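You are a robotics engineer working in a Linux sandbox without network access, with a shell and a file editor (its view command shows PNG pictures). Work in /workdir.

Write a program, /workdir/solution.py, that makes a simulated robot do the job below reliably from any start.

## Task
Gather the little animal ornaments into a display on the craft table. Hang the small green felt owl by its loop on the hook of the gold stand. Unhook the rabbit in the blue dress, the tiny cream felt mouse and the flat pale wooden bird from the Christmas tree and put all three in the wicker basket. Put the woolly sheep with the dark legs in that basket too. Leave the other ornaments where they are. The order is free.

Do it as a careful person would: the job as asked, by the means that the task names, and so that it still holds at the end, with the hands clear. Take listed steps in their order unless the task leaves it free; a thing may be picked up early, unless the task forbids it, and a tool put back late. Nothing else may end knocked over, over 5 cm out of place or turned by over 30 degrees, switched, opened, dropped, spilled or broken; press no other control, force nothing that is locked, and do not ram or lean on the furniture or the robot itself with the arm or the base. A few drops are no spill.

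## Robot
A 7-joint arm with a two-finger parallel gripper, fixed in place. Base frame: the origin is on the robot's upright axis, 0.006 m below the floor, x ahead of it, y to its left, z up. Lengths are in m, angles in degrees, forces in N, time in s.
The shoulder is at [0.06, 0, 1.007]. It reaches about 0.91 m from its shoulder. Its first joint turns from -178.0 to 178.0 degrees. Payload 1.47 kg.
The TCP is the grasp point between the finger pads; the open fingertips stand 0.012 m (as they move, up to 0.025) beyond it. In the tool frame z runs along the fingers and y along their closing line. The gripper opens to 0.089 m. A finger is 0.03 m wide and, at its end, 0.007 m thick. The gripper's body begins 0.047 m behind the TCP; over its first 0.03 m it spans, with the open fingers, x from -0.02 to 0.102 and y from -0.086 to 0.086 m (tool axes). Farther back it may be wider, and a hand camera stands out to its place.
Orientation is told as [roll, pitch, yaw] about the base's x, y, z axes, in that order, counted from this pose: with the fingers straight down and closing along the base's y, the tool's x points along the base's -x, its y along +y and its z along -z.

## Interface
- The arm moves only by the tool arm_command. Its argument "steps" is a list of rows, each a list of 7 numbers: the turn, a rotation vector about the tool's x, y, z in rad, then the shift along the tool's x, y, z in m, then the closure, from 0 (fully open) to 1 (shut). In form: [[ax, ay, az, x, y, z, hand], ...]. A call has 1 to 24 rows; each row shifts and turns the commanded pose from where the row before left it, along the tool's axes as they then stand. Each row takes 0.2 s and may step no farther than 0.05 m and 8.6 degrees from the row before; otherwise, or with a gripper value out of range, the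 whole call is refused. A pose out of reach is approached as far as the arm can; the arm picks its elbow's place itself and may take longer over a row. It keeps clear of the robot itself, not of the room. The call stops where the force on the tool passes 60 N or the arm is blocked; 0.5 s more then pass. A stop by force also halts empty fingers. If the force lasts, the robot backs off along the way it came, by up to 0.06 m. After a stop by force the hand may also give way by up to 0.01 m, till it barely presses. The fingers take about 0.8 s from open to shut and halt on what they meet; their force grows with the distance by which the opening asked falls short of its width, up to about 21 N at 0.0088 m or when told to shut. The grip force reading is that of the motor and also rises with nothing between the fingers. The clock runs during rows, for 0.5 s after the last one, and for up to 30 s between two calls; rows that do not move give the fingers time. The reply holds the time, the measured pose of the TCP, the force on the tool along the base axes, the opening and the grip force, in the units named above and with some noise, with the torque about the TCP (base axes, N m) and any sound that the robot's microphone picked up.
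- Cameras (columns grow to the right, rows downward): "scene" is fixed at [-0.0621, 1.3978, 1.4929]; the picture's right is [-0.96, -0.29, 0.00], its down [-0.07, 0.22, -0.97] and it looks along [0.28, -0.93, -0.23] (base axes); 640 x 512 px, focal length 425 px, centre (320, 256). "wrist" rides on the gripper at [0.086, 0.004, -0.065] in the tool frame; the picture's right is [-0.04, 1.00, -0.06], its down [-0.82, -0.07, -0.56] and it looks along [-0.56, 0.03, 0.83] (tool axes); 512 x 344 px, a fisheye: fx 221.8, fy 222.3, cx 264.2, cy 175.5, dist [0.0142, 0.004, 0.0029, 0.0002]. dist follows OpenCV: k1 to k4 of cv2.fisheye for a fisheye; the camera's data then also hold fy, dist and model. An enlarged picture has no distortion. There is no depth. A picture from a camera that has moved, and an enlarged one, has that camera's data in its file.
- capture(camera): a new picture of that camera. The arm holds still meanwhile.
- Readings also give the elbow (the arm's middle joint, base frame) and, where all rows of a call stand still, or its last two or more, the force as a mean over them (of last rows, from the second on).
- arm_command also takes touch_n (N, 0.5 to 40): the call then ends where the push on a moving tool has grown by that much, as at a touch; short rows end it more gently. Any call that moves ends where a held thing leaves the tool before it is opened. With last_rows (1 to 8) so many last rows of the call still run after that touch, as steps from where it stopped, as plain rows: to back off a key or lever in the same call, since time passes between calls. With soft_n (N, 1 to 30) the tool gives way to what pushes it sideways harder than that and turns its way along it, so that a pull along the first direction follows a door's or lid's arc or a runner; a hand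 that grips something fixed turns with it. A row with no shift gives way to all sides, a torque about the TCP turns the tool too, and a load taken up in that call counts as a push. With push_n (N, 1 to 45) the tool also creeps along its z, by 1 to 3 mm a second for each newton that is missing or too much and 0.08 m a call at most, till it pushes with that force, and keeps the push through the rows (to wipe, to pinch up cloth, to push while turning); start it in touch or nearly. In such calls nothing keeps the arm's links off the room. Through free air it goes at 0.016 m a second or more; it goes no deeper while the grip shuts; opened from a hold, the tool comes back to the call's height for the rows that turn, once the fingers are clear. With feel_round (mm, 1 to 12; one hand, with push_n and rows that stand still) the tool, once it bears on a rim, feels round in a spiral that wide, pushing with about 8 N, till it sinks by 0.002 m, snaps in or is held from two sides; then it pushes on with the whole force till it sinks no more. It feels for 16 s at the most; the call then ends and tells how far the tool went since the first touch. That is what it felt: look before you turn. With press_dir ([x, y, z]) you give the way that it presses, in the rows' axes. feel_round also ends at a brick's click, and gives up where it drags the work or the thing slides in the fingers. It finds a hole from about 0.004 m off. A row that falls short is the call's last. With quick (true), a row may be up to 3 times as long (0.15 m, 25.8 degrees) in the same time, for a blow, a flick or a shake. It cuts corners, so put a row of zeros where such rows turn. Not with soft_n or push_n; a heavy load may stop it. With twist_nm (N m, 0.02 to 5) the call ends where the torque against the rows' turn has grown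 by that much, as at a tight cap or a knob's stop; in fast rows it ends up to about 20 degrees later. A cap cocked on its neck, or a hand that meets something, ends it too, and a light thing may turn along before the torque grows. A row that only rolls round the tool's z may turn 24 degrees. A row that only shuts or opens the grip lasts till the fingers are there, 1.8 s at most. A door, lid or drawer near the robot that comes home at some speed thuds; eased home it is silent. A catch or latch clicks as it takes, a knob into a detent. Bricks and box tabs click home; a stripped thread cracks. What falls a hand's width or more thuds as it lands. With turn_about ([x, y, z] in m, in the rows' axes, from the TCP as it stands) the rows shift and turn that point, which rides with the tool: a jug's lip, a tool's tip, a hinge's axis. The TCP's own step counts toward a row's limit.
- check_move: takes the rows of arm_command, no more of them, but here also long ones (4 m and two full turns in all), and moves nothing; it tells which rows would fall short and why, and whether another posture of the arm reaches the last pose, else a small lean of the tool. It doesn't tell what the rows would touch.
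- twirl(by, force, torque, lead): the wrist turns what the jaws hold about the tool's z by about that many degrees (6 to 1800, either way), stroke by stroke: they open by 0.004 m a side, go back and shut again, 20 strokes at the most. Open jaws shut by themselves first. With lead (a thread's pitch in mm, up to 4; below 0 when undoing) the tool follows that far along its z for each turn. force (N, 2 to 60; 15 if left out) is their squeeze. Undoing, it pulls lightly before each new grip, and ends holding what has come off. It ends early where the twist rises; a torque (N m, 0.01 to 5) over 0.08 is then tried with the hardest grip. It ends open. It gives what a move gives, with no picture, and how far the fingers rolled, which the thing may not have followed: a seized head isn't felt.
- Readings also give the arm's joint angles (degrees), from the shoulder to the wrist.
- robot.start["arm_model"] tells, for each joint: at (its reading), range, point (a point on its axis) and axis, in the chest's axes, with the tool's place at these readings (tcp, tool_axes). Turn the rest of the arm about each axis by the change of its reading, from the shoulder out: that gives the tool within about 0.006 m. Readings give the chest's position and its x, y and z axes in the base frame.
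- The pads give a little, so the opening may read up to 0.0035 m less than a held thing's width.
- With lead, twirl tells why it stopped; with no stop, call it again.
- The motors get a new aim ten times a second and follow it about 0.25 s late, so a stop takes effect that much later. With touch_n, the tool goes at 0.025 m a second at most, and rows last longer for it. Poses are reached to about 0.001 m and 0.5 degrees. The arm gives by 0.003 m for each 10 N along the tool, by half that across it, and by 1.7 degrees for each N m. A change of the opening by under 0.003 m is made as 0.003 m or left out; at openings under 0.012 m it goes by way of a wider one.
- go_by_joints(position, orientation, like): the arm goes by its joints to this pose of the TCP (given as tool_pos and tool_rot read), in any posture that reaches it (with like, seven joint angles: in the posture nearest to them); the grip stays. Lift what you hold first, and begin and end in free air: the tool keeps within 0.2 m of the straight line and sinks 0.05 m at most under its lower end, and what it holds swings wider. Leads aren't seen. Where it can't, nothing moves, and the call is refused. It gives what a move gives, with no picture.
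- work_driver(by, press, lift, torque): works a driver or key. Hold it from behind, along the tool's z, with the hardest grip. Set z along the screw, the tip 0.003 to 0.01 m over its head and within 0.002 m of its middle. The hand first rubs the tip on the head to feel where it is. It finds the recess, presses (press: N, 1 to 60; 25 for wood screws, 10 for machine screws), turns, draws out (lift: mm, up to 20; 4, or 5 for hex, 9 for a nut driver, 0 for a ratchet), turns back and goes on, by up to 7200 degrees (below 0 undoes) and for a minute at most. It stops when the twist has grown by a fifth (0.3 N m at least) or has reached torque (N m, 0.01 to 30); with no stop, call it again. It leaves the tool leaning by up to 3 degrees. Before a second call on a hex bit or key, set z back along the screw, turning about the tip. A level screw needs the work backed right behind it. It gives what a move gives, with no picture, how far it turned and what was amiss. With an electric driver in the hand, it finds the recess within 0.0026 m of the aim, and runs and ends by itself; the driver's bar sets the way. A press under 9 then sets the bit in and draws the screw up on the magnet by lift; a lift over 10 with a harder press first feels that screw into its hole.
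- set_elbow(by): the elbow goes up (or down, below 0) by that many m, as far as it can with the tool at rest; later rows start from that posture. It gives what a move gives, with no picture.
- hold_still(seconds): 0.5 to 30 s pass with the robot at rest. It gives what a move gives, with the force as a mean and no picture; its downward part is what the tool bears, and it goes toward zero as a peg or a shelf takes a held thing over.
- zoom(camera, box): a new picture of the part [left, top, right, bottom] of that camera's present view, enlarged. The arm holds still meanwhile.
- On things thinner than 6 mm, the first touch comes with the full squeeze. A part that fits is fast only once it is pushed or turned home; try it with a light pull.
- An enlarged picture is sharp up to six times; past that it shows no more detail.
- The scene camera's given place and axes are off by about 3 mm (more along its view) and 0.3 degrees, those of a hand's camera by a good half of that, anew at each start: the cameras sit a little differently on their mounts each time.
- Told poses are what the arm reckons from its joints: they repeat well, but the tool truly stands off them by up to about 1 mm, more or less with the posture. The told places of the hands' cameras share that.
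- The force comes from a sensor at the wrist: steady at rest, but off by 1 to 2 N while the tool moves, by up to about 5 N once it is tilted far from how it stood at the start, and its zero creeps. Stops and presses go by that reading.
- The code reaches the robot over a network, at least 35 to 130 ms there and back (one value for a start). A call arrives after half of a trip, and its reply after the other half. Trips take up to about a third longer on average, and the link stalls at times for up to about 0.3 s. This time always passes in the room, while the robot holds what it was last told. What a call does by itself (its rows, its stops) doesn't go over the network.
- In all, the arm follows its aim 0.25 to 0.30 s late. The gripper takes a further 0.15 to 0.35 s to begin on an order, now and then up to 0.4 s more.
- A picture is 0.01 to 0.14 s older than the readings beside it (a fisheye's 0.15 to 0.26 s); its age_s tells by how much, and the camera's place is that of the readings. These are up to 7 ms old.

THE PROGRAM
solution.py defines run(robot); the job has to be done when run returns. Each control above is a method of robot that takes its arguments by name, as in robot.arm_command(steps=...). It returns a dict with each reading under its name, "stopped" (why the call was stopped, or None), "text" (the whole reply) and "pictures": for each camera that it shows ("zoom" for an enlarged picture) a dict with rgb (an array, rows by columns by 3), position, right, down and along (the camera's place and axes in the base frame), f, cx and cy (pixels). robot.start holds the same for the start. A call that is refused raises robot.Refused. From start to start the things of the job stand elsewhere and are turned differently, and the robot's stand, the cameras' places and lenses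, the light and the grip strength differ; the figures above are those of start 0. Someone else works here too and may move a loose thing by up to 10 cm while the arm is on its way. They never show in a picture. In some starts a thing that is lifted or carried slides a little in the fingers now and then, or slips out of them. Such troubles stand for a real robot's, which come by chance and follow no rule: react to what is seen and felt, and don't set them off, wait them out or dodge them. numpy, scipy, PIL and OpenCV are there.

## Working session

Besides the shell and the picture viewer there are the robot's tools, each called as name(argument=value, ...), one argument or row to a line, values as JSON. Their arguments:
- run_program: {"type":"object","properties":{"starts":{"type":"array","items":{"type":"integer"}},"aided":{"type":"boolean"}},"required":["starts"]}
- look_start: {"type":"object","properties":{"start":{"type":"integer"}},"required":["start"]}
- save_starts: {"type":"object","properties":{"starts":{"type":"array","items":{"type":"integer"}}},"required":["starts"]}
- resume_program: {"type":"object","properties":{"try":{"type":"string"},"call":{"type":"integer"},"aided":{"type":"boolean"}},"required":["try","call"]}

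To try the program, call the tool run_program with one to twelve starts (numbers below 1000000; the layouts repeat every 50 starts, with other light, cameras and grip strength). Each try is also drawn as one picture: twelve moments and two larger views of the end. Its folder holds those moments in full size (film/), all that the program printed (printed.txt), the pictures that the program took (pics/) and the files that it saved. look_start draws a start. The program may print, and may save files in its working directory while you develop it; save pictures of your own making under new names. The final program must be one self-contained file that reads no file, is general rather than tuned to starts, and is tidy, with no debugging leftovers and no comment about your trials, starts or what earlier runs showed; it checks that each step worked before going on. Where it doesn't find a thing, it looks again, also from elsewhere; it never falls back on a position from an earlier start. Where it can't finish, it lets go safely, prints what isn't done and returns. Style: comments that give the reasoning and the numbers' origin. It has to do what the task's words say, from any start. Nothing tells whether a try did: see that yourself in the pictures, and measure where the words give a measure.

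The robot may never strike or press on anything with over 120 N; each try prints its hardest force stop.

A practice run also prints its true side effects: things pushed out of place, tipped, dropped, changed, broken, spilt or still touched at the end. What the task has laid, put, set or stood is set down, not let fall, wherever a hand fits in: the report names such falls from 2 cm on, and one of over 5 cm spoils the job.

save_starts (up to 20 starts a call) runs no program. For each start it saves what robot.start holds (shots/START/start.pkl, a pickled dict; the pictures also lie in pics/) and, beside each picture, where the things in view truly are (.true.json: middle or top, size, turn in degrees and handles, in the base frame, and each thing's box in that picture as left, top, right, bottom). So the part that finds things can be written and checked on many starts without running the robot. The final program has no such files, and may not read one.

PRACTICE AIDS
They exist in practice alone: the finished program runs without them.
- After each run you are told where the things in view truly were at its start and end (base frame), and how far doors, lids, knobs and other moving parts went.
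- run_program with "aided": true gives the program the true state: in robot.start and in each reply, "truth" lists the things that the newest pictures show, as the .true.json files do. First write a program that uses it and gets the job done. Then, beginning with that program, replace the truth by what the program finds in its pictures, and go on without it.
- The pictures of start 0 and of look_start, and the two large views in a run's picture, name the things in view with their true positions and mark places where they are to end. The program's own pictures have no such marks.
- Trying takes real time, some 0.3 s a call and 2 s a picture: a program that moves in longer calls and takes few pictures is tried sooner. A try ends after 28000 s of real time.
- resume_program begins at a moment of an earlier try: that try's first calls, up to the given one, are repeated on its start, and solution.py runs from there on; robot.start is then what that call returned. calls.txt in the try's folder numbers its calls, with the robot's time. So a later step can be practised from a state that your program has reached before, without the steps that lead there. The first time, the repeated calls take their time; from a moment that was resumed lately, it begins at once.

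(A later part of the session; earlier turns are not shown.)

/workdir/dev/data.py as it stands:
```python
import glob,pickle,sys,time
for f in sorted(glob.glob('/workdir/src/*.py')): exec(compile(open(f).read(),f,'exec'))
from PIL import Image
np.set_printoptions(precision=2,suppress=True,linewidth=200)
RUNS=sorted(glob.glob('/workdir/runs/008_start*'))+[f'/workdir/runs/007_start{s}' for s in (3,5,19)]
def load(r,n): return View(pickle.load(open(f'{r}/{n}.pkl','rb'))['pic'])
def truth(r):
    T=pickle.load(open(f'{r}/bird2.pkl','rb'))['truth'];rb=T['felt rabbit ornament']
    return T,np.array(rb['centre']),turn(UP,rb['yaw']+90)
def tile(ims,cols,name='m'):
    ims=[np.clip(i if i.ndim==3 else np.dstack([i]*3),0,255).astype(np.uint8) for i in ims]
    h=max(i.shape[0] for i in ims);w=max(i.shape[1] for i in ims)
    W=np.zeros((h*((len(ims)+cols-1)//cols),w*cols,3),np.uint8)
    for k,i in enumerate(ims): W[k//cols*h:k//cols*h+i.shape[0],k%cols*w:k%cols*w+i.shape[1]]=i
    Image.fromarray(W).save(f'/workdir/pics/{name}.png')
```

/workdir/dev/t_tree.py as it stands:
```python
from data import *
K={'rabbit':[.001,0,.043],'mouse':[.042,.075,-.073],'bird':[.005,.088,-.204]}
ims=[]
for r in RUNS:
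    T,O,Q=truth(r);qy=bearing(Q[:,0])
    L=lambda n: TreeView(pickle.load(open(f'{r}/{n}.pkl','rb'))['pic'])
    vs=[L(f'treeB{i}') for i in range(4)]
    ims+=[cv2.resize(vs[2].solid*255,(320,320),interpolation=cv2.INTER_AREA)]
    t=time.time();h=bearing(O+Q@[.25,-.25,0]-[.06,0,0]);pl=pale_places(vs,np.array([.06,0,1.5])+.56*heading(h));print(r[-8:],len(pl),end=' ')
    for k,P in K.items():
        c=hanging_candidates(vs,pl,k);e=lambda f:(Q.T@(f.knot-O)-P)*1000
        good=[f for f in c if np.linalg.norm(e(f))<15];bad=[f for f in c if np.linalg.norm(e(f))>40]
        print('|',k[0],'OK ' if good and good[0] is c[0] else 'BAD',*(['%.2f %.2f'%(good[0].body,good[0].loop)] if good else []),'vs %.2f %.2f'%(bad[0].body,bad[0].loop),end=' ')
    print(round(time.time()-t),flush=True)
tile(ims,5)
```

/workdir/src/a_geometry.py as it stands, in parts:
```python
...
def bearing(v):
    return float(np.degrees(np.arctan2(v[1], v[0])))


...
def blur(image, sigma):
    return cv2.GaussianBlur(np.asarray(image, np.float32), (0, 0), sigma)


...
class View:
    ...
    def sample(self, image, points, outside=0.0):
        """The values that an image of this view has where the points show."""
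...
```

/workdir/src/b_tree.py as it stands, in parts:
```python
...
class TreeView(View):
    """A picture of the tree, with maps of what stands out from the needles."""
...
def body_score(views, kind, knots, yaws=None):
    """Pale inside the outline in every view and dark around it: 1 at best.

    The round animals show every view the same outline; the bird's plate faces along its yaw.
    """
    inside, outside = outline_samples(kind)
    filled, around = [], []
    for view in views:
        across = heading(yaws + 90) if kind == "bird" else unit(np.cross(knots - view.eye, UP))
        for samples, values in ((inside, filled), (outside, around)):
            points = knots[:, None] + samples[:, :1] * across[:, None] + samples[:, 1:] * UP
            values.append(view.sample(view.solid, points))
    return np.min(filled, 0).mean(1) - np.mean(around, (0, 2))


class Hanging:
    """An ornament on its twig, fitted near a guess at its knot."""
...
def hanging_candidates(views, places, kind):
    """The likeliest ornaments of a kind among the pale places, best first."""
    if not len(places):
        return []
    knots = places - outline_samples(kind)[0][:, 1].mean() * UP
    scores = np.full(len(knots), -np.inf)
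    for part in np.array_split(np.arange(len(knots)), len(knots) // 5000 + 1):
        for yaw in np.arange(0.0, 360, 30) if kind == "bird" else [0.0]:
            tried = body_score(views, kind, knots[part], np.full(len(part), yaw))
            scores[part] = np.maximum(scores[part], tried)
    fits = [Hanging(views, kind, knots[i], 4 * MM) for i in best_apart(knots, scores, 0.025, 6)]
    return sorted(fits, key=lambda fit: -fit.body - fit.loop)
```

View /workdir/pics/m.png

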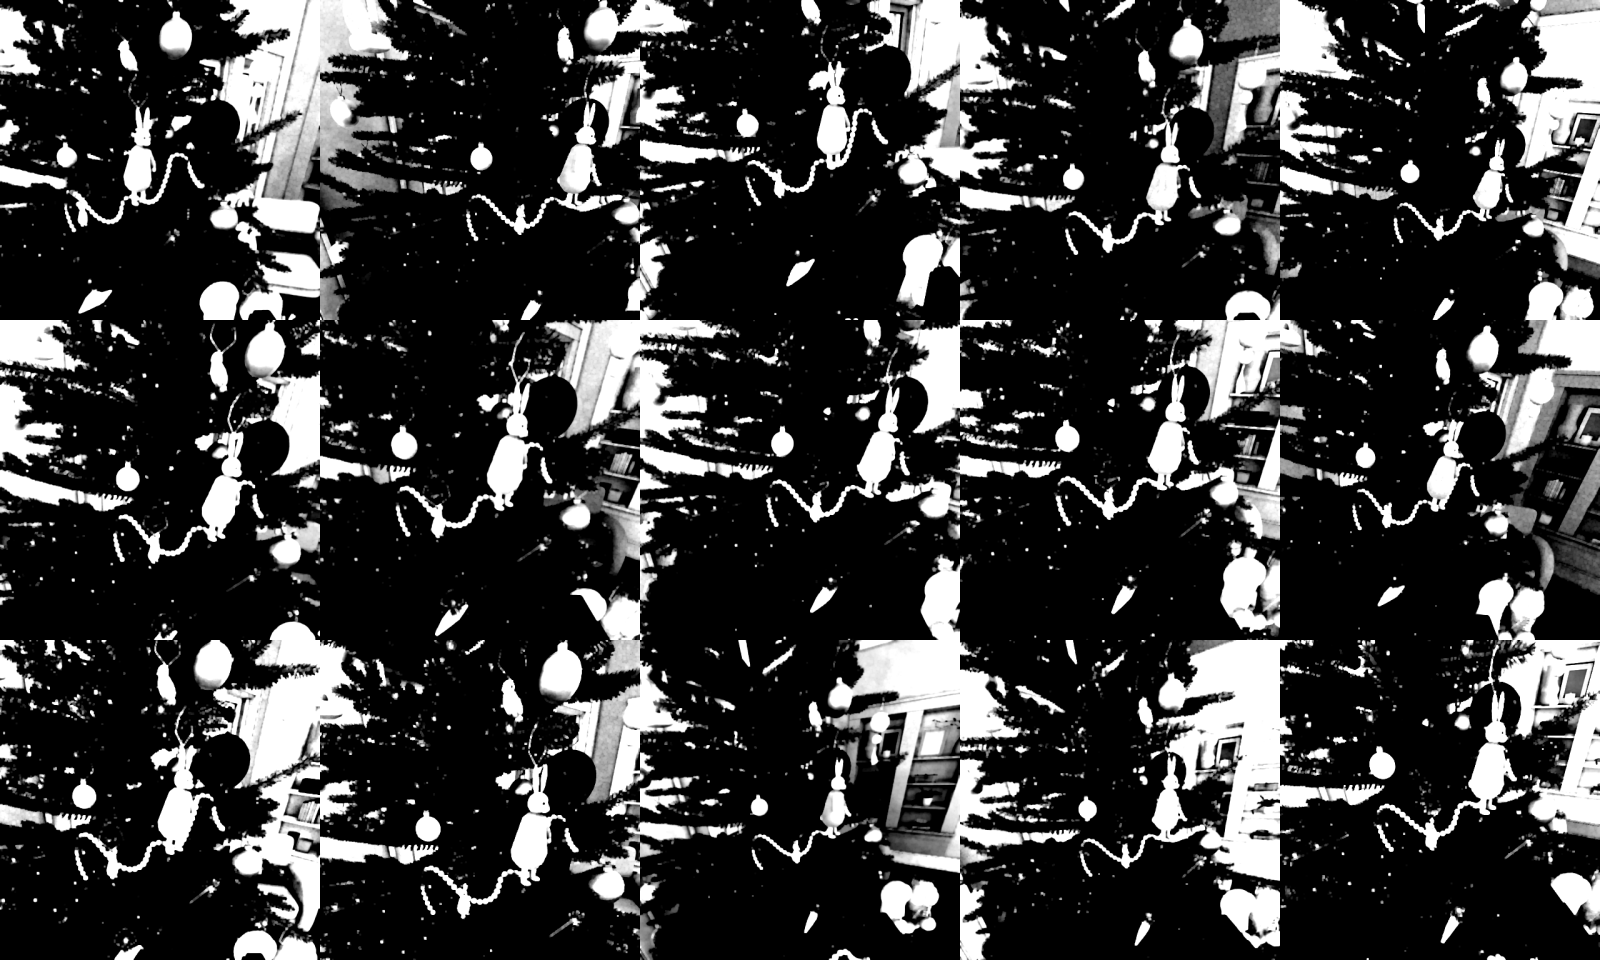

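```bash
cd /workdir/dev && python3 - <<'E'
p='/workdir/src/b_tree.py';s=open(p).read()
s=s.replace("""    return np.min(filled, 0).mean(1) - np.mean(around, (0, 2))""","""    # The two worst views count: a thin plate may be missed by the one that sees it edge on.
    return np.sort(filled, 0)[:2].mean((0, 2)) - np.mean(around, (0, 2))""")
s=s.replace("""    for view in views:
        # A wall or a window is pale too, but has no needles near it.
        near_needles = blur(view.solid, 20) < 0.9
        places = places[view.sample(view.solid * near_needles, places) > 0.6] if len(places) else places
""","""    for view in views:
        # A wall or a window is pale too, but has no needles near it. The map is widened so
        # that nothing thin falls between the points.
        pale = cv2.dilate(view.solid * (blur(view.solid, 20) < 0.9), np.ones((3, 5)))
        if len(places):
            places = places[view.sample(pale, places) > 0.5]
""")
s=s.replace("-fit.body - fit.loop)","-fit.body - 0.3 * fit.loop)").replace("np.arange(0.0, 360, 30) if","np.arange(0.0, 360, 15) if")
open(p,'w').write(s)
E
python3 t_tree.py | cut -c1-140
cat > t_close.py <<'E'
from data import *
K={'rabbit':[.001,0,.043],'mouse':[.042,.075,-.073],'bird':[.005,.088,-.204]}
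rng=np.random.default_rng(1)
for r in RUNS:
    T,O,Q=truth(r);qy=bearing(Q[:,0]);print(r[-7:],end=' ')
    L=lambda n: TreeView(pickle.load(open(f'{r}/{n}.pkl','rb'))['pic'])
    for k,P in K.items():
        vs=[L(f'{k[:3] if k=="rabbit" else k}{i}') for i in range(3)]
        f=Hanging(vs,k,O+Q@P+rng.normal(size=3)*.005,.008)
        print('|',((Q.T@(f.knot-O)-P)*1000).round().astype(int),'%.2f %.2f'%(f.body,f.loop),round((f.loop_yaw-qy-90)%180+90),round((f.plate_yaw-qy)%360) if k=='bird' else '',end=' ')
    print(flush=True)
E
python3 t_close.py
```

```text
_start10 46239 
start10 | [-2 -2  0] 0.58 0.69 173  | [-1 -2 -1] 0.81 0.81 138  | [-2 -2  0] 0.96 0.72 135 167 
tart102 | [-7  3  5] 0.33 0.69 175  | [-2 -4  3] 0.70 0.55 131  | [-3  0  5] 0.55 0.84 135 349 
start12 | [-4  0  1] 0.44 0.88 175  | [-3 -2 -1] 0.76 0.66 136  | [-3  0  1] 0.88 0.59 135 174 
start14 | [-5  2  4] 0.37 0.60 174  | [-4  0  2] 0.61 0.78 132  | [-3 -2  2] 0.93 0.82 134 168 
start15 | [-9 -3  2] 0.31 0.35 141  | [-3 -5  0] 0.72 0.47 138  | [-2 -1  1] 0.84 0.65 134 169 
start21 | [-4  2  1] 0.40 0.74 174  | [-2 -3 -2] 0.72 0.59 150  | [-3 -1  1] 0.91 0.82 133 167 
start25 | [-5 -2 11] 0.56 0.33 175  | [-3 -3  0] 0.71 0.78 136  | [-2 -3  0] 0.94 0.89 136 172 
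start26 | [-1 -9  0] 0.39 0.59 172  | [-1 -7  0] 0.70 0.80 128  | [-1 -3  0] 0.85 0.71 136 168 
_start4 | [-5 -2 -2] 0.27 0.55 174  | [-2 -5 -3] 0.73 0.61 148  | [-2 -3 -2] 0.84 0.60 134 169 
start51 | [ 1 -4 -2] 0.42 0.86 175  | [ 3 -5 -3] 0.68 0.71 128  | [ 2 -1 -2] 0.91 0.81 134 173 
_start8 | [-2 -6  2] 0.54 0.51 167  | [ 0 -6 -1] 0.65 0.56 132  | [-4  1  0] 0.92 0.89 133 170 
_start9 | [-8  7  5] 0.35 0.63 177  | [-5  2  4] 0.65 0.68 131  | [-3 -1  4] 0.90 0.81 135 169 
_start3 | [-6  1  1] 0.30 0.55 176  | [-2 -5 -1] 0.66 0.70 131  | [-3 -2  0] 0.85 0.83 132 167 
_start5 | [-10   7   5] 0.41 0.45 175  | [-3  0  2] 0.73 0.90 133  | [-3 -2  2] 0.83 0.74 134 169 
start19 | [-9  1 -2] 0.49 0.36 160  | [-4 -3 -1] 0.72 0.67 109  | [-4 -3 -1] 0.88 0.77 132 168 Traceback (most recent call last):
  File "/workdir/dev/t_tree.py", line 13, in <module>
    print('|',k[0],'OK ' if good and good[0] is c[0] else 'BAD',*(['%.2f %.2f'%(good[0].body,good[0].loop)] if good else []),'vs %.2f %.2f'%(bad[0].body,bad[0].loop),end=' ')
                                                                                                                                             ~~~^^^
IndexError: list index out of range
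```

```bash
cd /workdir; ls; ls src dev; cat src/a_geometry.py; cat src/b_tree.py
```

```text
dev
dump.py
pics
runs
shots
solution.py
src
start0
dev:
data.py
ex1.py
ex2.py
ex3.py
ex4.py
kin.py
lib.py
mont.py
rect.py
t_close.py
t_tree.py
tri1.py
tri2.py

src:
a_geometry.py
b_tree.py
import cv2
import numpy as np
from scipy import ndimage
from scipy.spatial.transform import Rotation

# ----------------------------------------------------------------------------
# Geometry
# ----------------------------------------------------------------------------

X, Y, UP = np.eye(3)
MM = 0.001


def unit(v):
    v = np.asarray(v, float)
    return v / np.linalg.norm(v, axis=-1, keepdims=True)


def level(v):
    """The horizontal part of a vector."""
    return np.asarray(v, float) * [1, 1, 0]


def heading(degrees):
    a = np.radians(degrees)
    return np.stack([np.cos(a), np.sin(a), np.zeros_like(a)], -1)


def bearing(v):
    return float(np.degrees(np.arctan2(v[1], v[0])))


def wrap(degrees, period=360):
    return (degrees + period / 2) % period - period / 2


def turn(axis, degrees):
    """Rotation matrix about an axis; a stack of them for an array of angles."""
    return Rotation.from_rotvec(np.multiply.outer(np.radians(degrees), axis)).as_matrix()


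def angle_between(R0, R1):
    return float(np.degrees(Rotation.from_matrix(R0.T @ R1).magnitude()))


def distance(a, b):
    return float(np.linalg.norm(np.subtract(a, b)))


def along_polyline(corners, spacing):
    """Evenly spread points on a polyline, and its direction at each."""
    points, directions = [], []
    for a, b in zip(corners[:-1], corners[1:]):
        n = max(1, round(distance(a, b) / spacing))
        points += [a + (b - a) * (i + 0.5) / n for i in range(n)]
        directions += [unit(b - a)] * n
    return np.array(points), np.array(directions)


def placed(points, positions, rotations):
    """Model points (m, 3) under each of n poses: (n, m, 3)."""
    return positions[:, None] + points @ np.swapaxes(rotations, -1, -2)


def grid(*axes):
    """All combinations of the given values, one a row."""
    return np.stack(np.meshgrid(*axes, indexing="ij"), -1).reshape(-1, len(axes))


def climb(score, guess, spread, rounds=10, samples=300):
    """Maximise score (rows of parameters -> values) near a guess by a shrinking random search."""
    random = np.random.default_rng(0)
    elite = np.atleast_2d(np.asarray(guess, float))
    for shrink in np.geomspace(1, 0.05, rounds):
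        parents = elite[random.integers(len(elite), size=samples)]
        tried = np.vstack([elite, parents + random.normal(size=parents.shape) * spread * shrink])
        values = score(tried)
        elite = tried[np.argsort(-values)[:8]]
    return elite[0], float(values.max())


def best_apart(points, values, spacing, count):
    """Indices of the highest values whose points keep a spacing from each other."""
    values, chosen = np.array(values, float), []
    while len(chosen) < count and np.isfinite(values).any():
        chosen.append(int(np.argmax(values)))
        values[np.linalg.norm(points - points[chosen[-1]], axis=1) < spacing] = -np.inf
    return chosen


# ----------------------------------------------------------------------------
# Pictures
# ----------------------------------------------------------------------------


def blur(image, sigma):
    return cv2.GaussianBlur(np.asarray(image, np.float32), (0, 0), sigma)


def ramp(value, low, high):
    """0 at low, 1 at high, straight between and flat beyond."""
    return np.clip((value - low) / (high - low), 0, 1)


class View:
    """A picture with its camera's data."""

    def __init__(self, picture):
        self.rgb = np.asarray(picture["rgb"], np.float32)
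        self.eye = np.array(picture["position"], float)
        self.axes = np.column_stack([picture["right"], picture["down"], picture["along"]])
        self.focal = np.array([picture["f"], picture.get("fy", picture["f"])])
        self.centre = np.array([picture["cx"], picture["cy"]])
        self.fisheye = picture["dist"] if picture.get("model") == "fisheye" else None
        self.size = np.array(self.rgb.shape[1::-1])

    def project(self, points):
        d = (points - self.eye) @ self.axes
        if self.fisheye is None:
            scale = 1 / np.maximum(d[..., 2], 1e-6)
        else:
            off_axis = np.maximum(np.hypot(d[..., 0], d[..., 1]), 1e-9)
            angle = np.arctan2(off_axis, d[..., 2])
            scale = angle * np.polyval([*self.fisheye[::-1], 1], angle**2) / off_axis
        return self.centre + self.focal * d[..., :2] * scale[..., None]

    def pixels(self, length, point):
        """About how many pixels a length spans at a point."""
        if self.fisheye is None:
            return length * self.focal[0] / max((point - self.eye) @ self.axes[:, 2], 0.01)
        return length * self.focal[0] / distance(point, self.eye)

    def sample(self, image, points, outside=0.0):
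        """The values that an image of this view has where the points show."""
        # Pixel middles lie at half steps; OpenCV takes maps of limited width, hence the folding.
        uv = (self.project(points) - 0.5).reshape(-1, 2).astype(np.float32)
        folded = np.pad(uv, ((0, -len(uv) % 1024), (0, 0))).reshape(-1, 1024, 2)
        values = cv2.remap(np.asarray(image, np.float32), folded, None, cv2.INTER_LINEAR,
                           borderValue=(outside,) * 4)
        return values.reshape(-1, *image.shape[2:])[:len(uv)].reshape(points.shape[:-1] + image.shape[2:])

    def tones(self, sigma=0.7):
        """Brightness, redness (R over G) and yellowness (G over B) as logarithms.

        Exposure and colour cast then only add constants, which drop out against a reference
        in the same picture.
        """
        r, g, b = np.moveaxis(np.log(blur(self.rgb, sigma) + 8), -1, 0)
        return np.dstack([(r + g + b) / 3, r - g, g - b])


# ----------------------------------------------------------------------------
# Seeing the ornaments on the tree
# ----------------------------------------------------------------------------
# Shapes are the things' own dimensions, measured on pictures rectified to scale. An ornament's
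# frame has its origin at the knot, where the loop meets the body: z runs up through the loop,
# y across it and x through its opening.

# All ornaments have the same stiff loop, 28 mm wide and 35 mm tall, of 1.8 mm cord.
LOOP = MM * np.array([(0, 0, 0), (0, 14, 12), (0, 12.5, 23), (0, 2, 34), (0, -2, 34),
                      (0, -12.5, 23), (0, -14, 12), (0, 0, 0)])
LOOP_MIDDLE = 17 * MM * UP
CORD = 1.8 * MM

# The round animals as (height, radius) in mm, from head to hem.
PROFILES = {
    "rabbit": [(-27, 7.5), (-34, 11), (-41, 9.5), (-50, 13), (-70, 17.5), (-88, 20.5),
               (-100, 19), (-108, 14)],
    "mouse": [(-3, 5.5), (-8, 5.2), (-13.5, 4), (-18, 5.5), (-28, 7.2), (-33, 5)],
}
# The bird is a plate; its outline as (across, height) in mm, from the knot by tail and beak.
BIRD_OUTLINE = MM * np.array([(0, 0), (-16, -9), (-29, -30), (14, -29), (32, -14), (15, -12), (0, 0)])


class TreeView(View):
    """A picture of the tree, with maps of what stands out from the needles."""

    def __init__(self, picture):
        super().__init__(picture)
        # Needles fill most of the picture. Ornaments and cord are brighter and redder than they
        # are, and stay so when overexposure has bleached their own colours.
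        rgb = blur(self.rgb, 0.7)
        red, green = rgb[..., 0], rgb[..., 1]
        needles = red < np.percentile(red, 70)
        pale = red + 1.5 * np.minimum(red - green * red[needles].mean() / green[needles].mean(), 20)
        pale = np.where(red > 235, np.maximum(pale, red), pale)
        dull, bright = np.percentile(pale, [40, 99])
        self.pale = (pale - dull) / (bright - dull)
        self.solid = ramp(cv2.morphologyEx(self.pale, cv2.MORPH_OPEN, np.ones((3, 3))), 0.35, 0.7)


def line_contrast(view, image, points, directions, thickness):
    """How much an image is higher on a thin line than on the higher of its two sides."""
    aside = 1.1 * thickness * unit(np.cross(points - view.eye, directions) + 1e-9)
    beside = np.maximum(view.sample(image, points + aside), view.sample(image, points - aside))
    return view.sample(image, points) - beside


def hanging_loop_score(views, knots, yaws):
    """Evidence for a loop over each knot. Needles hide its top, so only the lower part counts."""
    points, directions = along_polyline(LOOP, 3 * MM)
    lower = (points[:, 2] > 2 * MM) & (points[:, 2] < 23 * MM)
    R = turn(UP, yaws)
    points, directions = placed(points[lower], knots, R), placed(directions[lower], 0 * knots, R)
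    return np.mean([ramp(line_contrast(v, v.pale, points, directions, CORD), 0, 0.35).mean(1)
                    for v in views], 0)


def outline_samples(kind):
    """Points (across, height) just inside and just outside an ornament's outline."""
    if kind == "bird":
        edge, directions = along_polyline(BIRD_OUTLINE, 7 * MM)
        middle = edge.mean(0)
        inside = np.vstack([middle + 0.8 * (edge - middle), middle + 0.4 * (edge[::3] - middle)])
        return inside, edge + 5 * MM * directions[:, ::-1] * [1, -1]
    heights, radii = MM * np.array(PROFILES[kind][::-1]).T
    h = np.linspace(heights[0], heights[-1], 10)
    r = np.interp(h, heights, radii)
    margin = 2 * MM + 0.15 * radii.max()
    inside = np.vstack([np.column_stack([k * r, h]) for k in (-0.75, 0, 0.75)])
    outside = np.vstack([np.column_stack([k * (r + margin), h]) for k in (-1, 1)])
    # Nothing hangs under the feet, which reach a fifth of the body's length below the hem.
    under = [(k * radii[0], 1.25 * heights[0]) for k in (-1, -0.3, 0.3, 1)]
    return inside, np.vstack([outside, under])


def body_score(views, kind, knots, yaws=None):
    """Pale inside the outline in every view and dark around it: 1 at best.

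    The round animals show every view the same outline; the bird's plate faces along its yaw.
    """
    inside, outside = outline_samples(kind)
    filled, around = [], []
    for view in views:
        across = heading(yaws + 90) if kind == "bird" else unit(np.cross(knots - view.eye, UP))
        for samples, values in ((inside, filled), (outside, around)):
            points = knots[:, None] + samples[:, :1] * across[:, None] + samples[:, 1:] * UP
            values.append(view.sample(view.solid, points))
    # The two worst views count: a thin plate may be missed by the one that sees it edge on.
    return np.sort(filled, 0)[:2].mean((0, 2)) - np.mean(around, (0, 2))


class Hanging:
    """An ornament on its twig, fitted near a guess at its knot."""

    def __init__(self, views, kind, knot, reach):
        self.kind = kind
        yaws = np.arange(0.0, 360, 15)

        def body(rows):
            return body_score(views, kind, rows[:, :3], rows[:, 3])

        def loop(rows):
            return hanging_loop_score(views, rows[:, :3], rows[:, 4])

        # The body's broad peak leads to the loop's sharp one.
        rough, _ = climb(body, [[*knot, yaw] for yaw in yaws], [reach] * 3 + [10], rounds=6)
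        steps = MM * np.arange(-6, 6.1, 1.5)
        rows = np.append(rough, 0) + grid(steps, steps, steps[1:-1], [0], yaws[:12])
        rows = rows[np.argsort(-loop(rows))[:300]]
        rows = rows[np.argsort(-loop(rows) - body(rows))[:8]]
        best, _ = climb(lambda r: body(r) + loop(r), rows, [1.5 * MM] * 3 + [8, 8], rounds=6)
        self.knot, self.plate_yaw, self.loop_yaw = best[:3], best[3], best[4]
        self.body, self.loop = float(body(best[None])[0]), float(loop(best[None])[0])


def pale_places(views, middle):
    """Points within 0.25 m of a place that look pale from every view."""
    steps = np.arange(-0.25, 0.25, 4 * MM, dtype=np.float32)
    places = grid(steps, steps, steps) + middle.astype(np.float32)
    for view in views:
        # A wall or a window is pale too, but has no needles near it. The map is widened so
        # that nothing thin falls between the points.
        pale = cv2.dilate(view.solid * (blur(view.solid, 20) < 0.9), np.ones((3, 5)))
        if len(places):
            places = places[view.sample(pale, places) > 0.5]
    return places


def hanging_candidates(views, places, kind):
    """The likeliest ornaments of a kind among the pale places, best first."""
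    if not len(places):
        return []
    knots = places - outline_samples(kind)[0][:, 1].mean() * UP
    scores = np.full(len(knots), -np.inf)
    for part in np.array_split(np.arange(len(knots)), len(knots) // 5000 + 1):
        for yaw in np.arange(0.0, 360, 15) if kind == "bird" else [0.0]:
            tried = body_score(views, kind, knots[part], np.full(len(part), yaw))
            scores[part] = np.maximum(scores[part], tried)
    fits = [Hanging(views, kind, knots[i], 4 * MM) for i in best_apart(knots, scores, 0.025, 6)]
    return sorted(fits, key=lambda fit: -fit.body - 0.3 * fit.loop)
```

```bash
cd /workdir; cat dev/lib.py; cat dev/ex2.py; cat dev/ex4.py
```

```text
import pickle
import numpy as np
import cv2
from scipy.spatial.transform import Rotation

UP = np.array([0.0, 0.0, 1.0])
FINGERS_DOWN = np.diag([-1.0, 1.0, -1.0])
np.set_printoptions(precision=4, suppress=True)

def unit(v):
    v = np.asarray(v, float)
    return v / np.linalg.norm(v, axis=-1, keepdims=True)

def heading(deg):
    return np.array([np.cos(np.radians(deg)), np.sin(np.radians(deg)), 0.0])

def turn(axis, deg):
    return Rotation.from_rotvec(unit(axis) * np.radians(deg)).as_matrix()

def tool_axes(z, x):
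    z = unit(z)
    x = unit(np.asarray(x, float) - z * (z @ x))
    return np.column_stack([x, np.cross(z, x), z])

def to_rpy(R):
    return Rotation.from_matrix(R @ FINGERS_DOWN).as_euler('xyz', degrees=True)

def from_rpy(rpy):
    return Rotation.from_euler('xyz', rpy, degrees=True).as_matrix() @ FINGERS_DOWN

class Arm:
    def __init__(self, robot):
        self.robot = robot
        self.truth = {}
        self.n = 0
        self.note(robot.start)
        w = robot.start['pictures'].get('wrist') or robot.capture(camera='wrist')['pictures']['wrist']
        self.cam_p = self.R.T @ (np.array(w['position']) - self.p)
        self.cam_R = self.R.T @ np.column_stack([w['right'], w['down'], w['along']])

    def note(self, r):
        self.last = r
        if 'tool_pos' in r:
            self.p = np.array(r['tool_pos']); self.R = from_rpy(r['tool_rot'])
            self.q = np.array(r['joint angles']); self.gap = r['finger_gap']
            self.force = np.array(r['ft_force'])
        t = r.get('truth')
        if t:
            for x in (t['things'] if isinstance(t, dict) else t):
                self.truth[x['name']] = x
        return r
    closure = 0.0
    def rows(self, p, R, step=0.04, deg=8.0, p0=None, R0=None):
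        p0 = self.p if p0 is None else p0
        R0 = self.R if R0 is None else R0
        rv = Rotation.from_matrix(R0.T @ R).as_rotvec()
        n = max(1, int(np.ceil(max(np.linalg.norm(p - p0) / step, np.degrees(np.linalg.norm(rv)) / deg))))
        out = []
        for i in range(n):
            Ri = R0 @ Rotation.from_rotvec(rv * i / n).as_matrix()
            out.append([*map(float, rv / n), *map(float, Ri.T @ (p - p0) / n), self.closure])
        return out

    def move(self, p, R=None, step=0.04, deg=8.0, **kw):
        R = self.R if R is None else R
        p = np.asarray(p, float)
        rows = self.rows(p, R, step, deg)
        for i in range(0, len(rows), 24):
            r = self.note(self.robot.arm_command(steps=rows[i:i + 24], **kw))
            extra = [l for l in r['text'].split('\n') if l.split(':')[0] not in ('t', 'tool_pos', 'tool_rot', 'ft_force', 'ft_torque', 'finger_gap', 'grip_force', 'joint angles', 'elbow', 'chest position', 'chest axes', 'mean force', "joints allow a turn about the tool's z of")]
            extra = [l for l in extra if not l.startswith('stop')]
            if extra: print('   EXTRA', extra)
            if r['stopped']:
                print('STOP', r['stopped']); break
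        print('move err', round(np.linalg.norm(self.p - p) * 1000), 'q', self.q.round(), 'F', self.force, 'gap', self.gap)
        return r

    def joints(self, p, R, like=None):
        kw = {} if like is None else dict(like=[float(x) for x in like])
        r = self.note(self.robot.go_by_joints(position=[float(x) for x in p], orientation=[float(x) for x in to_rpy(R)], **kw))
        print('joints', p, 'err', self.p - p, 'q', self.q, r['stopped'])
        return r

    def grip(self, closure):
        self.closure = float(closure)
        r = self.note(self.robot.arm_command(steps=[[0, 0, 0, 0, 0, 0, self.closure]] * 3))
        print('grip', closure, self.gap, r['grip_force'], r['ft_force'], r['stopped'])
        return r

    def view_pose(self, eye, target, down):
        along = unit(np.asarray(target) - eye)
        down = unit(down - along * (along @ down))
        R = np.column_stack([np.cross(down, along), down, along]) @ self.cam_R.T
        R = Rotation.from_matrix(R).as_matrix()
        return eye - R @ self.cam_p, R

    def snap(self, name, camera='wrist', box=None):
        r = self.note(self.robot.capture(camera=camera) if box is None else self.robot.zoom(camera=camera, box=[int(b) for b in box]))
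        pic = r['pictures'][camera if box is None else 'zoom']
        pickle.dump(dict(pic=pic, truth=self.truth, p=self.p, R=self.R, q=self.q, gap=self.gap), open(f'{name}.pkl', 'wb'))
        return pic

def project(pic, P):
    d = (np.asarray(P, float) - pic['position']) @ np.column_stack([pic['right'], pic['down'], pic['along']])
    if pic.get('model') == 'fisheye':
        r = np.hypot(d[..., 0], d[..., 1]); th = np.arctan2(r, d[..., 2]); k = pic['dist']
        s = th * (1 + k[0] * th**2 + k[1] * th**4 + k[2] * th**6 + k[3] * th**8) / np.maximum(r, 1e-9)
    else:
        s = 1 / d[..., 2]
    return np.stack([pic['cx'] + pic['f'] * s * d[..., 0], pic['cy'] + pic.get('fy', pic['f']) * s * d[..., 1]], -1)

def run(robot):
    a = Arm(robot)
    T = a.truth
    rab = T['felt rabbit ornament']; O = np.array(rab['centre']); Q = turn(UP, rab['yaw'] + 90)
    W = lambda *v: O + Q @ np.array(v)
    SH = np.array([0.06, 0, 0])
    az = lambda P: np.degrees(np.arctan2(P[1], P[0] - 0.06))
    def zoom(name, P, half):
        pic = dict(robot.start['pictures']['wrist']); C = a.R @ a.cam_R
        pic.update(position=a.p + a.R @ a.cam_p, right=C[:, 0], down=C[:, 1], along=C[:, 2])
        u = np.clip(project(pic, P), half, [512 - half, 344 - half])
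        return a.snap(name, box=[u[0] - half, u[1] - half, u[0] + half, u[1] + half])
    def opening(g): a.grip(1 - g / 0.089)
    owl = np.array(T['felt owl ornament']['centre']); hook = np.array(T['display stand hook']['top']); hy = T['display stand hook']['yaw']
    bk = T['wicker basket']; B = np.array(bk['centre']); table = bk['foot_top_z'][0]
    ex = Q[:, 0]; ey = Q[:, 1]
    def hub(h, pitch, z=1.3, r=0.33):
        return SH + r * heading(h) + z * UP, tool_axes(heading(h) * np.cos(np.radians(pitch)) - UP * np.sin(np.radians(pitch)), UP + heading(h))
    p, R = hub(40, 90, 1.22, 0.30)
    for roll in (180, -90, 0): a.move(p, R @ turn(UP, roll))
    a.move(*hub(45, 45, z=1.25, r=0.40))
    a.snap('survey')
    long = heading(bk['yaw']); long = long * np.sign(long @ (B - SH)); side = np.cross(UP, long)
    def put(name, u, v, tilt, gap):
        P = B + u * long + v * side; P[2] = table
        R = tool_axes(-UP * np.cos(np.radians(tilt)) + long * np.sin(np.radians(tilt)), long)
        a.move(*hub((az(B) + az(O)) / 2, 30, r=0.36))
        a.move(P + 0.25 * UP, R)
        a.snap(name + '_over')
        a.move(P + 0.08 * UP, R)
        a.move(P + 0.02 * UP, R, step=0.005, touch_n=3)
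        print('height', a.p[2] - table)
        a.snap(name + '_down')
        opening(gap); print(a.last['text'])
        a.move(P + 0.25 * UP, R)
        a.snap(name + '_put')
        a.move(*hub((az(B) + az(O)) / 2, 30, r=0.36))
    for name, P, d, out, w, pl in (('mouse', W(.041, .076, -.098), -55, 135, 0.02, (-0.06, 0.03, 15)), ('rab', W(0.001, 0.001, -.04), -45, 180, 0.046, (-0.03, -0.025, 5)), ('bird', W(.005, .094, -.218), -95, 137, 0.005, (0.02, 0.03, 25))):
        d = Q @ heading(d); R = tool_axes(d, UP); out = Q @ heading(out)
        a.move(*hub(az(O) + 15, 0, z=1.45))
        a.closure = 1 - (w + 0.03) / 0.089
        a.move(P - 0.12 * d, R)
        a.snap(name + '_pre'); zoom(name + '_prez', P + 0.03 * UP, 70)
        a.move(P - 0.008 * d, R, step=0.01, touch_n=4)
        a.snap(name + '_at')
        a.grip(1)
        a.move(a.p + 0.012 * UP, R, step=0.005, touch_n=3)
        zoom(name + '_lift', P + 0.03 * UP, 110)
        a.move(a.p + 0.05 * out, R, step=0.005, touch_n=3)
        a.move(a.p - 0.1 * d, R, step=0.02)
        a.snap(name + '_off')
        a.move(*hub(az(O) + 15, 0, z=1.45))
        put(name, *pl, w + 0.015)
    # hook pictures
    hd = heading(hy - 90); n = heading(hy + 180)
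    for i, (e, t) in enumerate(((hook - 0.22 * n + 0.10 * UP, hook), (hook - 0.17 * n + 0.15 * hd + 0.12 * UP, hook), (hook - 0.12 * n + 0.22 * UP, hook))):
        a.move(*a.view_pose(e, t - 0.03 * UP, -UP))
        a.snap(f'hook{i}'); zoom(f'hook{i}z', hook - 0.02 * hd, 60); zoom(f'hook{i}w', hook - 0.04 * hd - 0.1 * UP, 130)
    a.move(*hub(az(owl), 60, z=1.2, r=0.4))
    oy = T['felt owl ornament']['yaw']; ax = heading(oy - 90)
    P = owl - 0.018 * ax; P[2] = table
    R = tool_axes(-UP, ax)
    a.closure = 1 - 0.055 / 0.089
    a.move(P + 0.15 * UP - 0.08 * ex, R); zoom('owl0', owl, 60)
    a.move(P + 0.15 * UP + 0.06 * ex, R); zoom('owl1', owl, 60)
    a.move(P + 0.10 * UP, R); zoom('owl2', owl, 80)
    a.move(P + 0.04 * UP, R)
    a.move(P + 0.01 * UP, R, step=0.005, touch_n=3); print('height', a.p[2] - table)
    a.move(a.p + 0.005 * UP, R)
    a.grip(1)
    a.move(P + 0.25 * UP, R); a.snap('owl_held'); zoom('owl_heldz', a.p + R @ [0.03, 0, 0.01], 110)
    R = tool_axes(n * np.cos(np.radians(15)) - UP * np.sin(np.radians(15)), UP)
    loop = np.array([0.046, 0, 0.01])
    a.move(hook + 0.07 * hd - 0.1 * n - R @ loop + 0.03 * UP, R)
    a.move(hook + 0.07 * hd - R @ loop, R)
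    a.snap('pre_hang'); zoom('pre_hangz', a.p + R @ [0.04, 0, 0.01] - 0.02 * hd, 110)
    s = a.snap('pre_hang_s', 'scene'); u = project(s, hook + 0.03 * hd); a.snap('pre_hang_sz', 'scene', [u[0] - 50, u[1] - 40, u[0] + 50, u[1] + 40])
    print(T['felt owl ornament'], a.p, a.R)

SH = np.array([0.06, 0, 0])
az = lambda P: np.degrees(np.arctan2(P[1], P[0] - 0.06))
def aim(h, pitch):
    return turn(UP, h) @ turn([0, 1, 0], pitch) @ tool_axes([1, 0, 0], UP)
def hub(h, pitch, z=1.3, r=0.33):
    return SH + r * heading(h) + z * UP, aim(h, pitch)
def run(robot):
    a = Arm(robot)
    T = a.truth
    rab = T['felt rabbit ornament']; O = np.array(rab['centre']); Q = turn(UP, rab['yaw'] + 90); qy = rab['yaw'] + 90
    W = lambda *v: O + Q @ np.array(v)
    def zoom(name, P, half):
        pic = dict(robot.start['pictures']['wrist']); C = a.R @ a.cam_R
        pic.update(position=a.p + a.R @ a.cam_p, right=C[:, 0], down=C[:, 1], along=C[:, 2])
        half = min(170, half / np.linalg.norm(P - pic['position']) * pic['f'])
        u = np.clip(project(pic, P), half, [512 - half, 344 - half])
        return a.snap(name, box=[u[0] - half, u[1] - half, u[0] + half, u[1] + half])
    owl = np.array(T['felt owl ornament']['centre']); sheep = np.array(T['felt sheep ornament']['centre']); hook = np.array(T['display stand hook']['top']); hy = T['display stand hook']['yaw']
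    bk = T['wicker basket']; B = np.array(bk['centre']); table = bk['foot_top_z'][0]
    import sys; sys.stdout = open('log.txt', 'w', buffering=1)
    p, R = hub(40, 90, 1.22, 0.42)
    a.closure = 1.0
    a.move(a.p + 0.3 * (p - a.p), a.R @ turn(UP, -np.sign(a.q[6]) * 20))
    a.move(p, a.R @ turn(UP, -np.sign(a.q[6]) * 90))
    a.move(p, R)
    print(a.note(robot.set_elbow(by=0.2))['joint angles'])
    a.joints(p, R, like=[40, -5, 0, 85, 0, 100, 0])
    for i, h in enumerate((20, 45, 70)):
        a.move(*hub(h, 65, 1.22, 0.36)); a.snap(f'tab{i}')
    R = aim(az(B), 65); a.move(B + 0.33 * UP - R @ a.cam_p, R); a.snap('basket'); zoom('basketz', B, 0.19)
    a.closure = 0.0
    for n, P in (('sheep', sheep), ('owl', owl)):
        R = aim(az(P), 90)
        for i, (d, l) in enumerate(((0.0, -0.07), (0.0, 0.07), (0.1, 0))):
            a.move(P + 0.22 * UP + d * heading(az(P)) + l * heading(az(P) + 90) - R @ a.cam_p, R); zoom(f'{n}{i}', P, 0.08)
    h = az(hook); R = aim(h, 30); side = heading(h + 90)
    for i, (l, z) in enumerate(((0, 0.2), (0.08, 0.15), (-0.06, 0.15))):
        a.move(hook - 0.2 * heading(h) + l * side + z * UP - R @ a.cam_p, R); zoom(f'hook{i}', hook, 0.11)
    a.snap('hookf')
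    a.move(*hub(h, 30, 1.3, 0.45))
    a.move(*hub(30, 10, 1.5, 0.36))
    print(a.note(robot.set_elbow(by=0.2))['joint angles'])
    for i, h in enumerate((-10, -45)):
        a.move(*hub(h, 0, 1.6, 0.33)); a.snap(f'treeA{i}')
    h = az(W(0.25, -0.25, 0)); side = heading(h + 90)
    for i, (l, z) in enumerate(((0.09, 1.52), (0.02, 1.48), (-0.05, 1.55), (-0.12, 1.50))):
        p, R = hub(h, 0, z, 0.30)
        a.move(p + l * side, aim(h - l * 150, 0)); a.snap(f'treeB{i}', box=[150, 10, 370, 230])
    for name, P, d, dz in (('mouse', W(.042, .075, -.073), -55, .025), ('rab', W(0.001, 0.0, .043), -45, .083), ('bird', W(.005, .088, -.204), -70, .014)):
        h = az(P); side = heading(h + 90)
        for i, l in enumerate((0.06, 0, -0.08)):
            R = aim(h - l * 100, 0)
            a.move(P - 0.18 * heading(h) + l * side + (0.02, 0.07, 0.02)[i] * UP - R @ a.cam_p, R); zoom(f'{name}{i}', P - (0.04 if name == 'rab' else 0) * UP, 0.1 if name == 'rab' else 0.06)
        R = aim(d + qy, 0)
        a.move(P - dz * UP - 0.1 * R[:, 2], R)
        a.move(P - dz * UP - 0.06 * R[:, 2], R, step=0.01, touch_n=3)
    a.move(*hub(h, 0, 1.5, 0.34))
    a.move(*hub(h / 2 + 15, 0, 1.5, 0.34))
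    a.move(*hub(30, 10, 1.5, 0.36))
    print(a.note(robot.set_elbow(by=0.2))['joint angles'])
```

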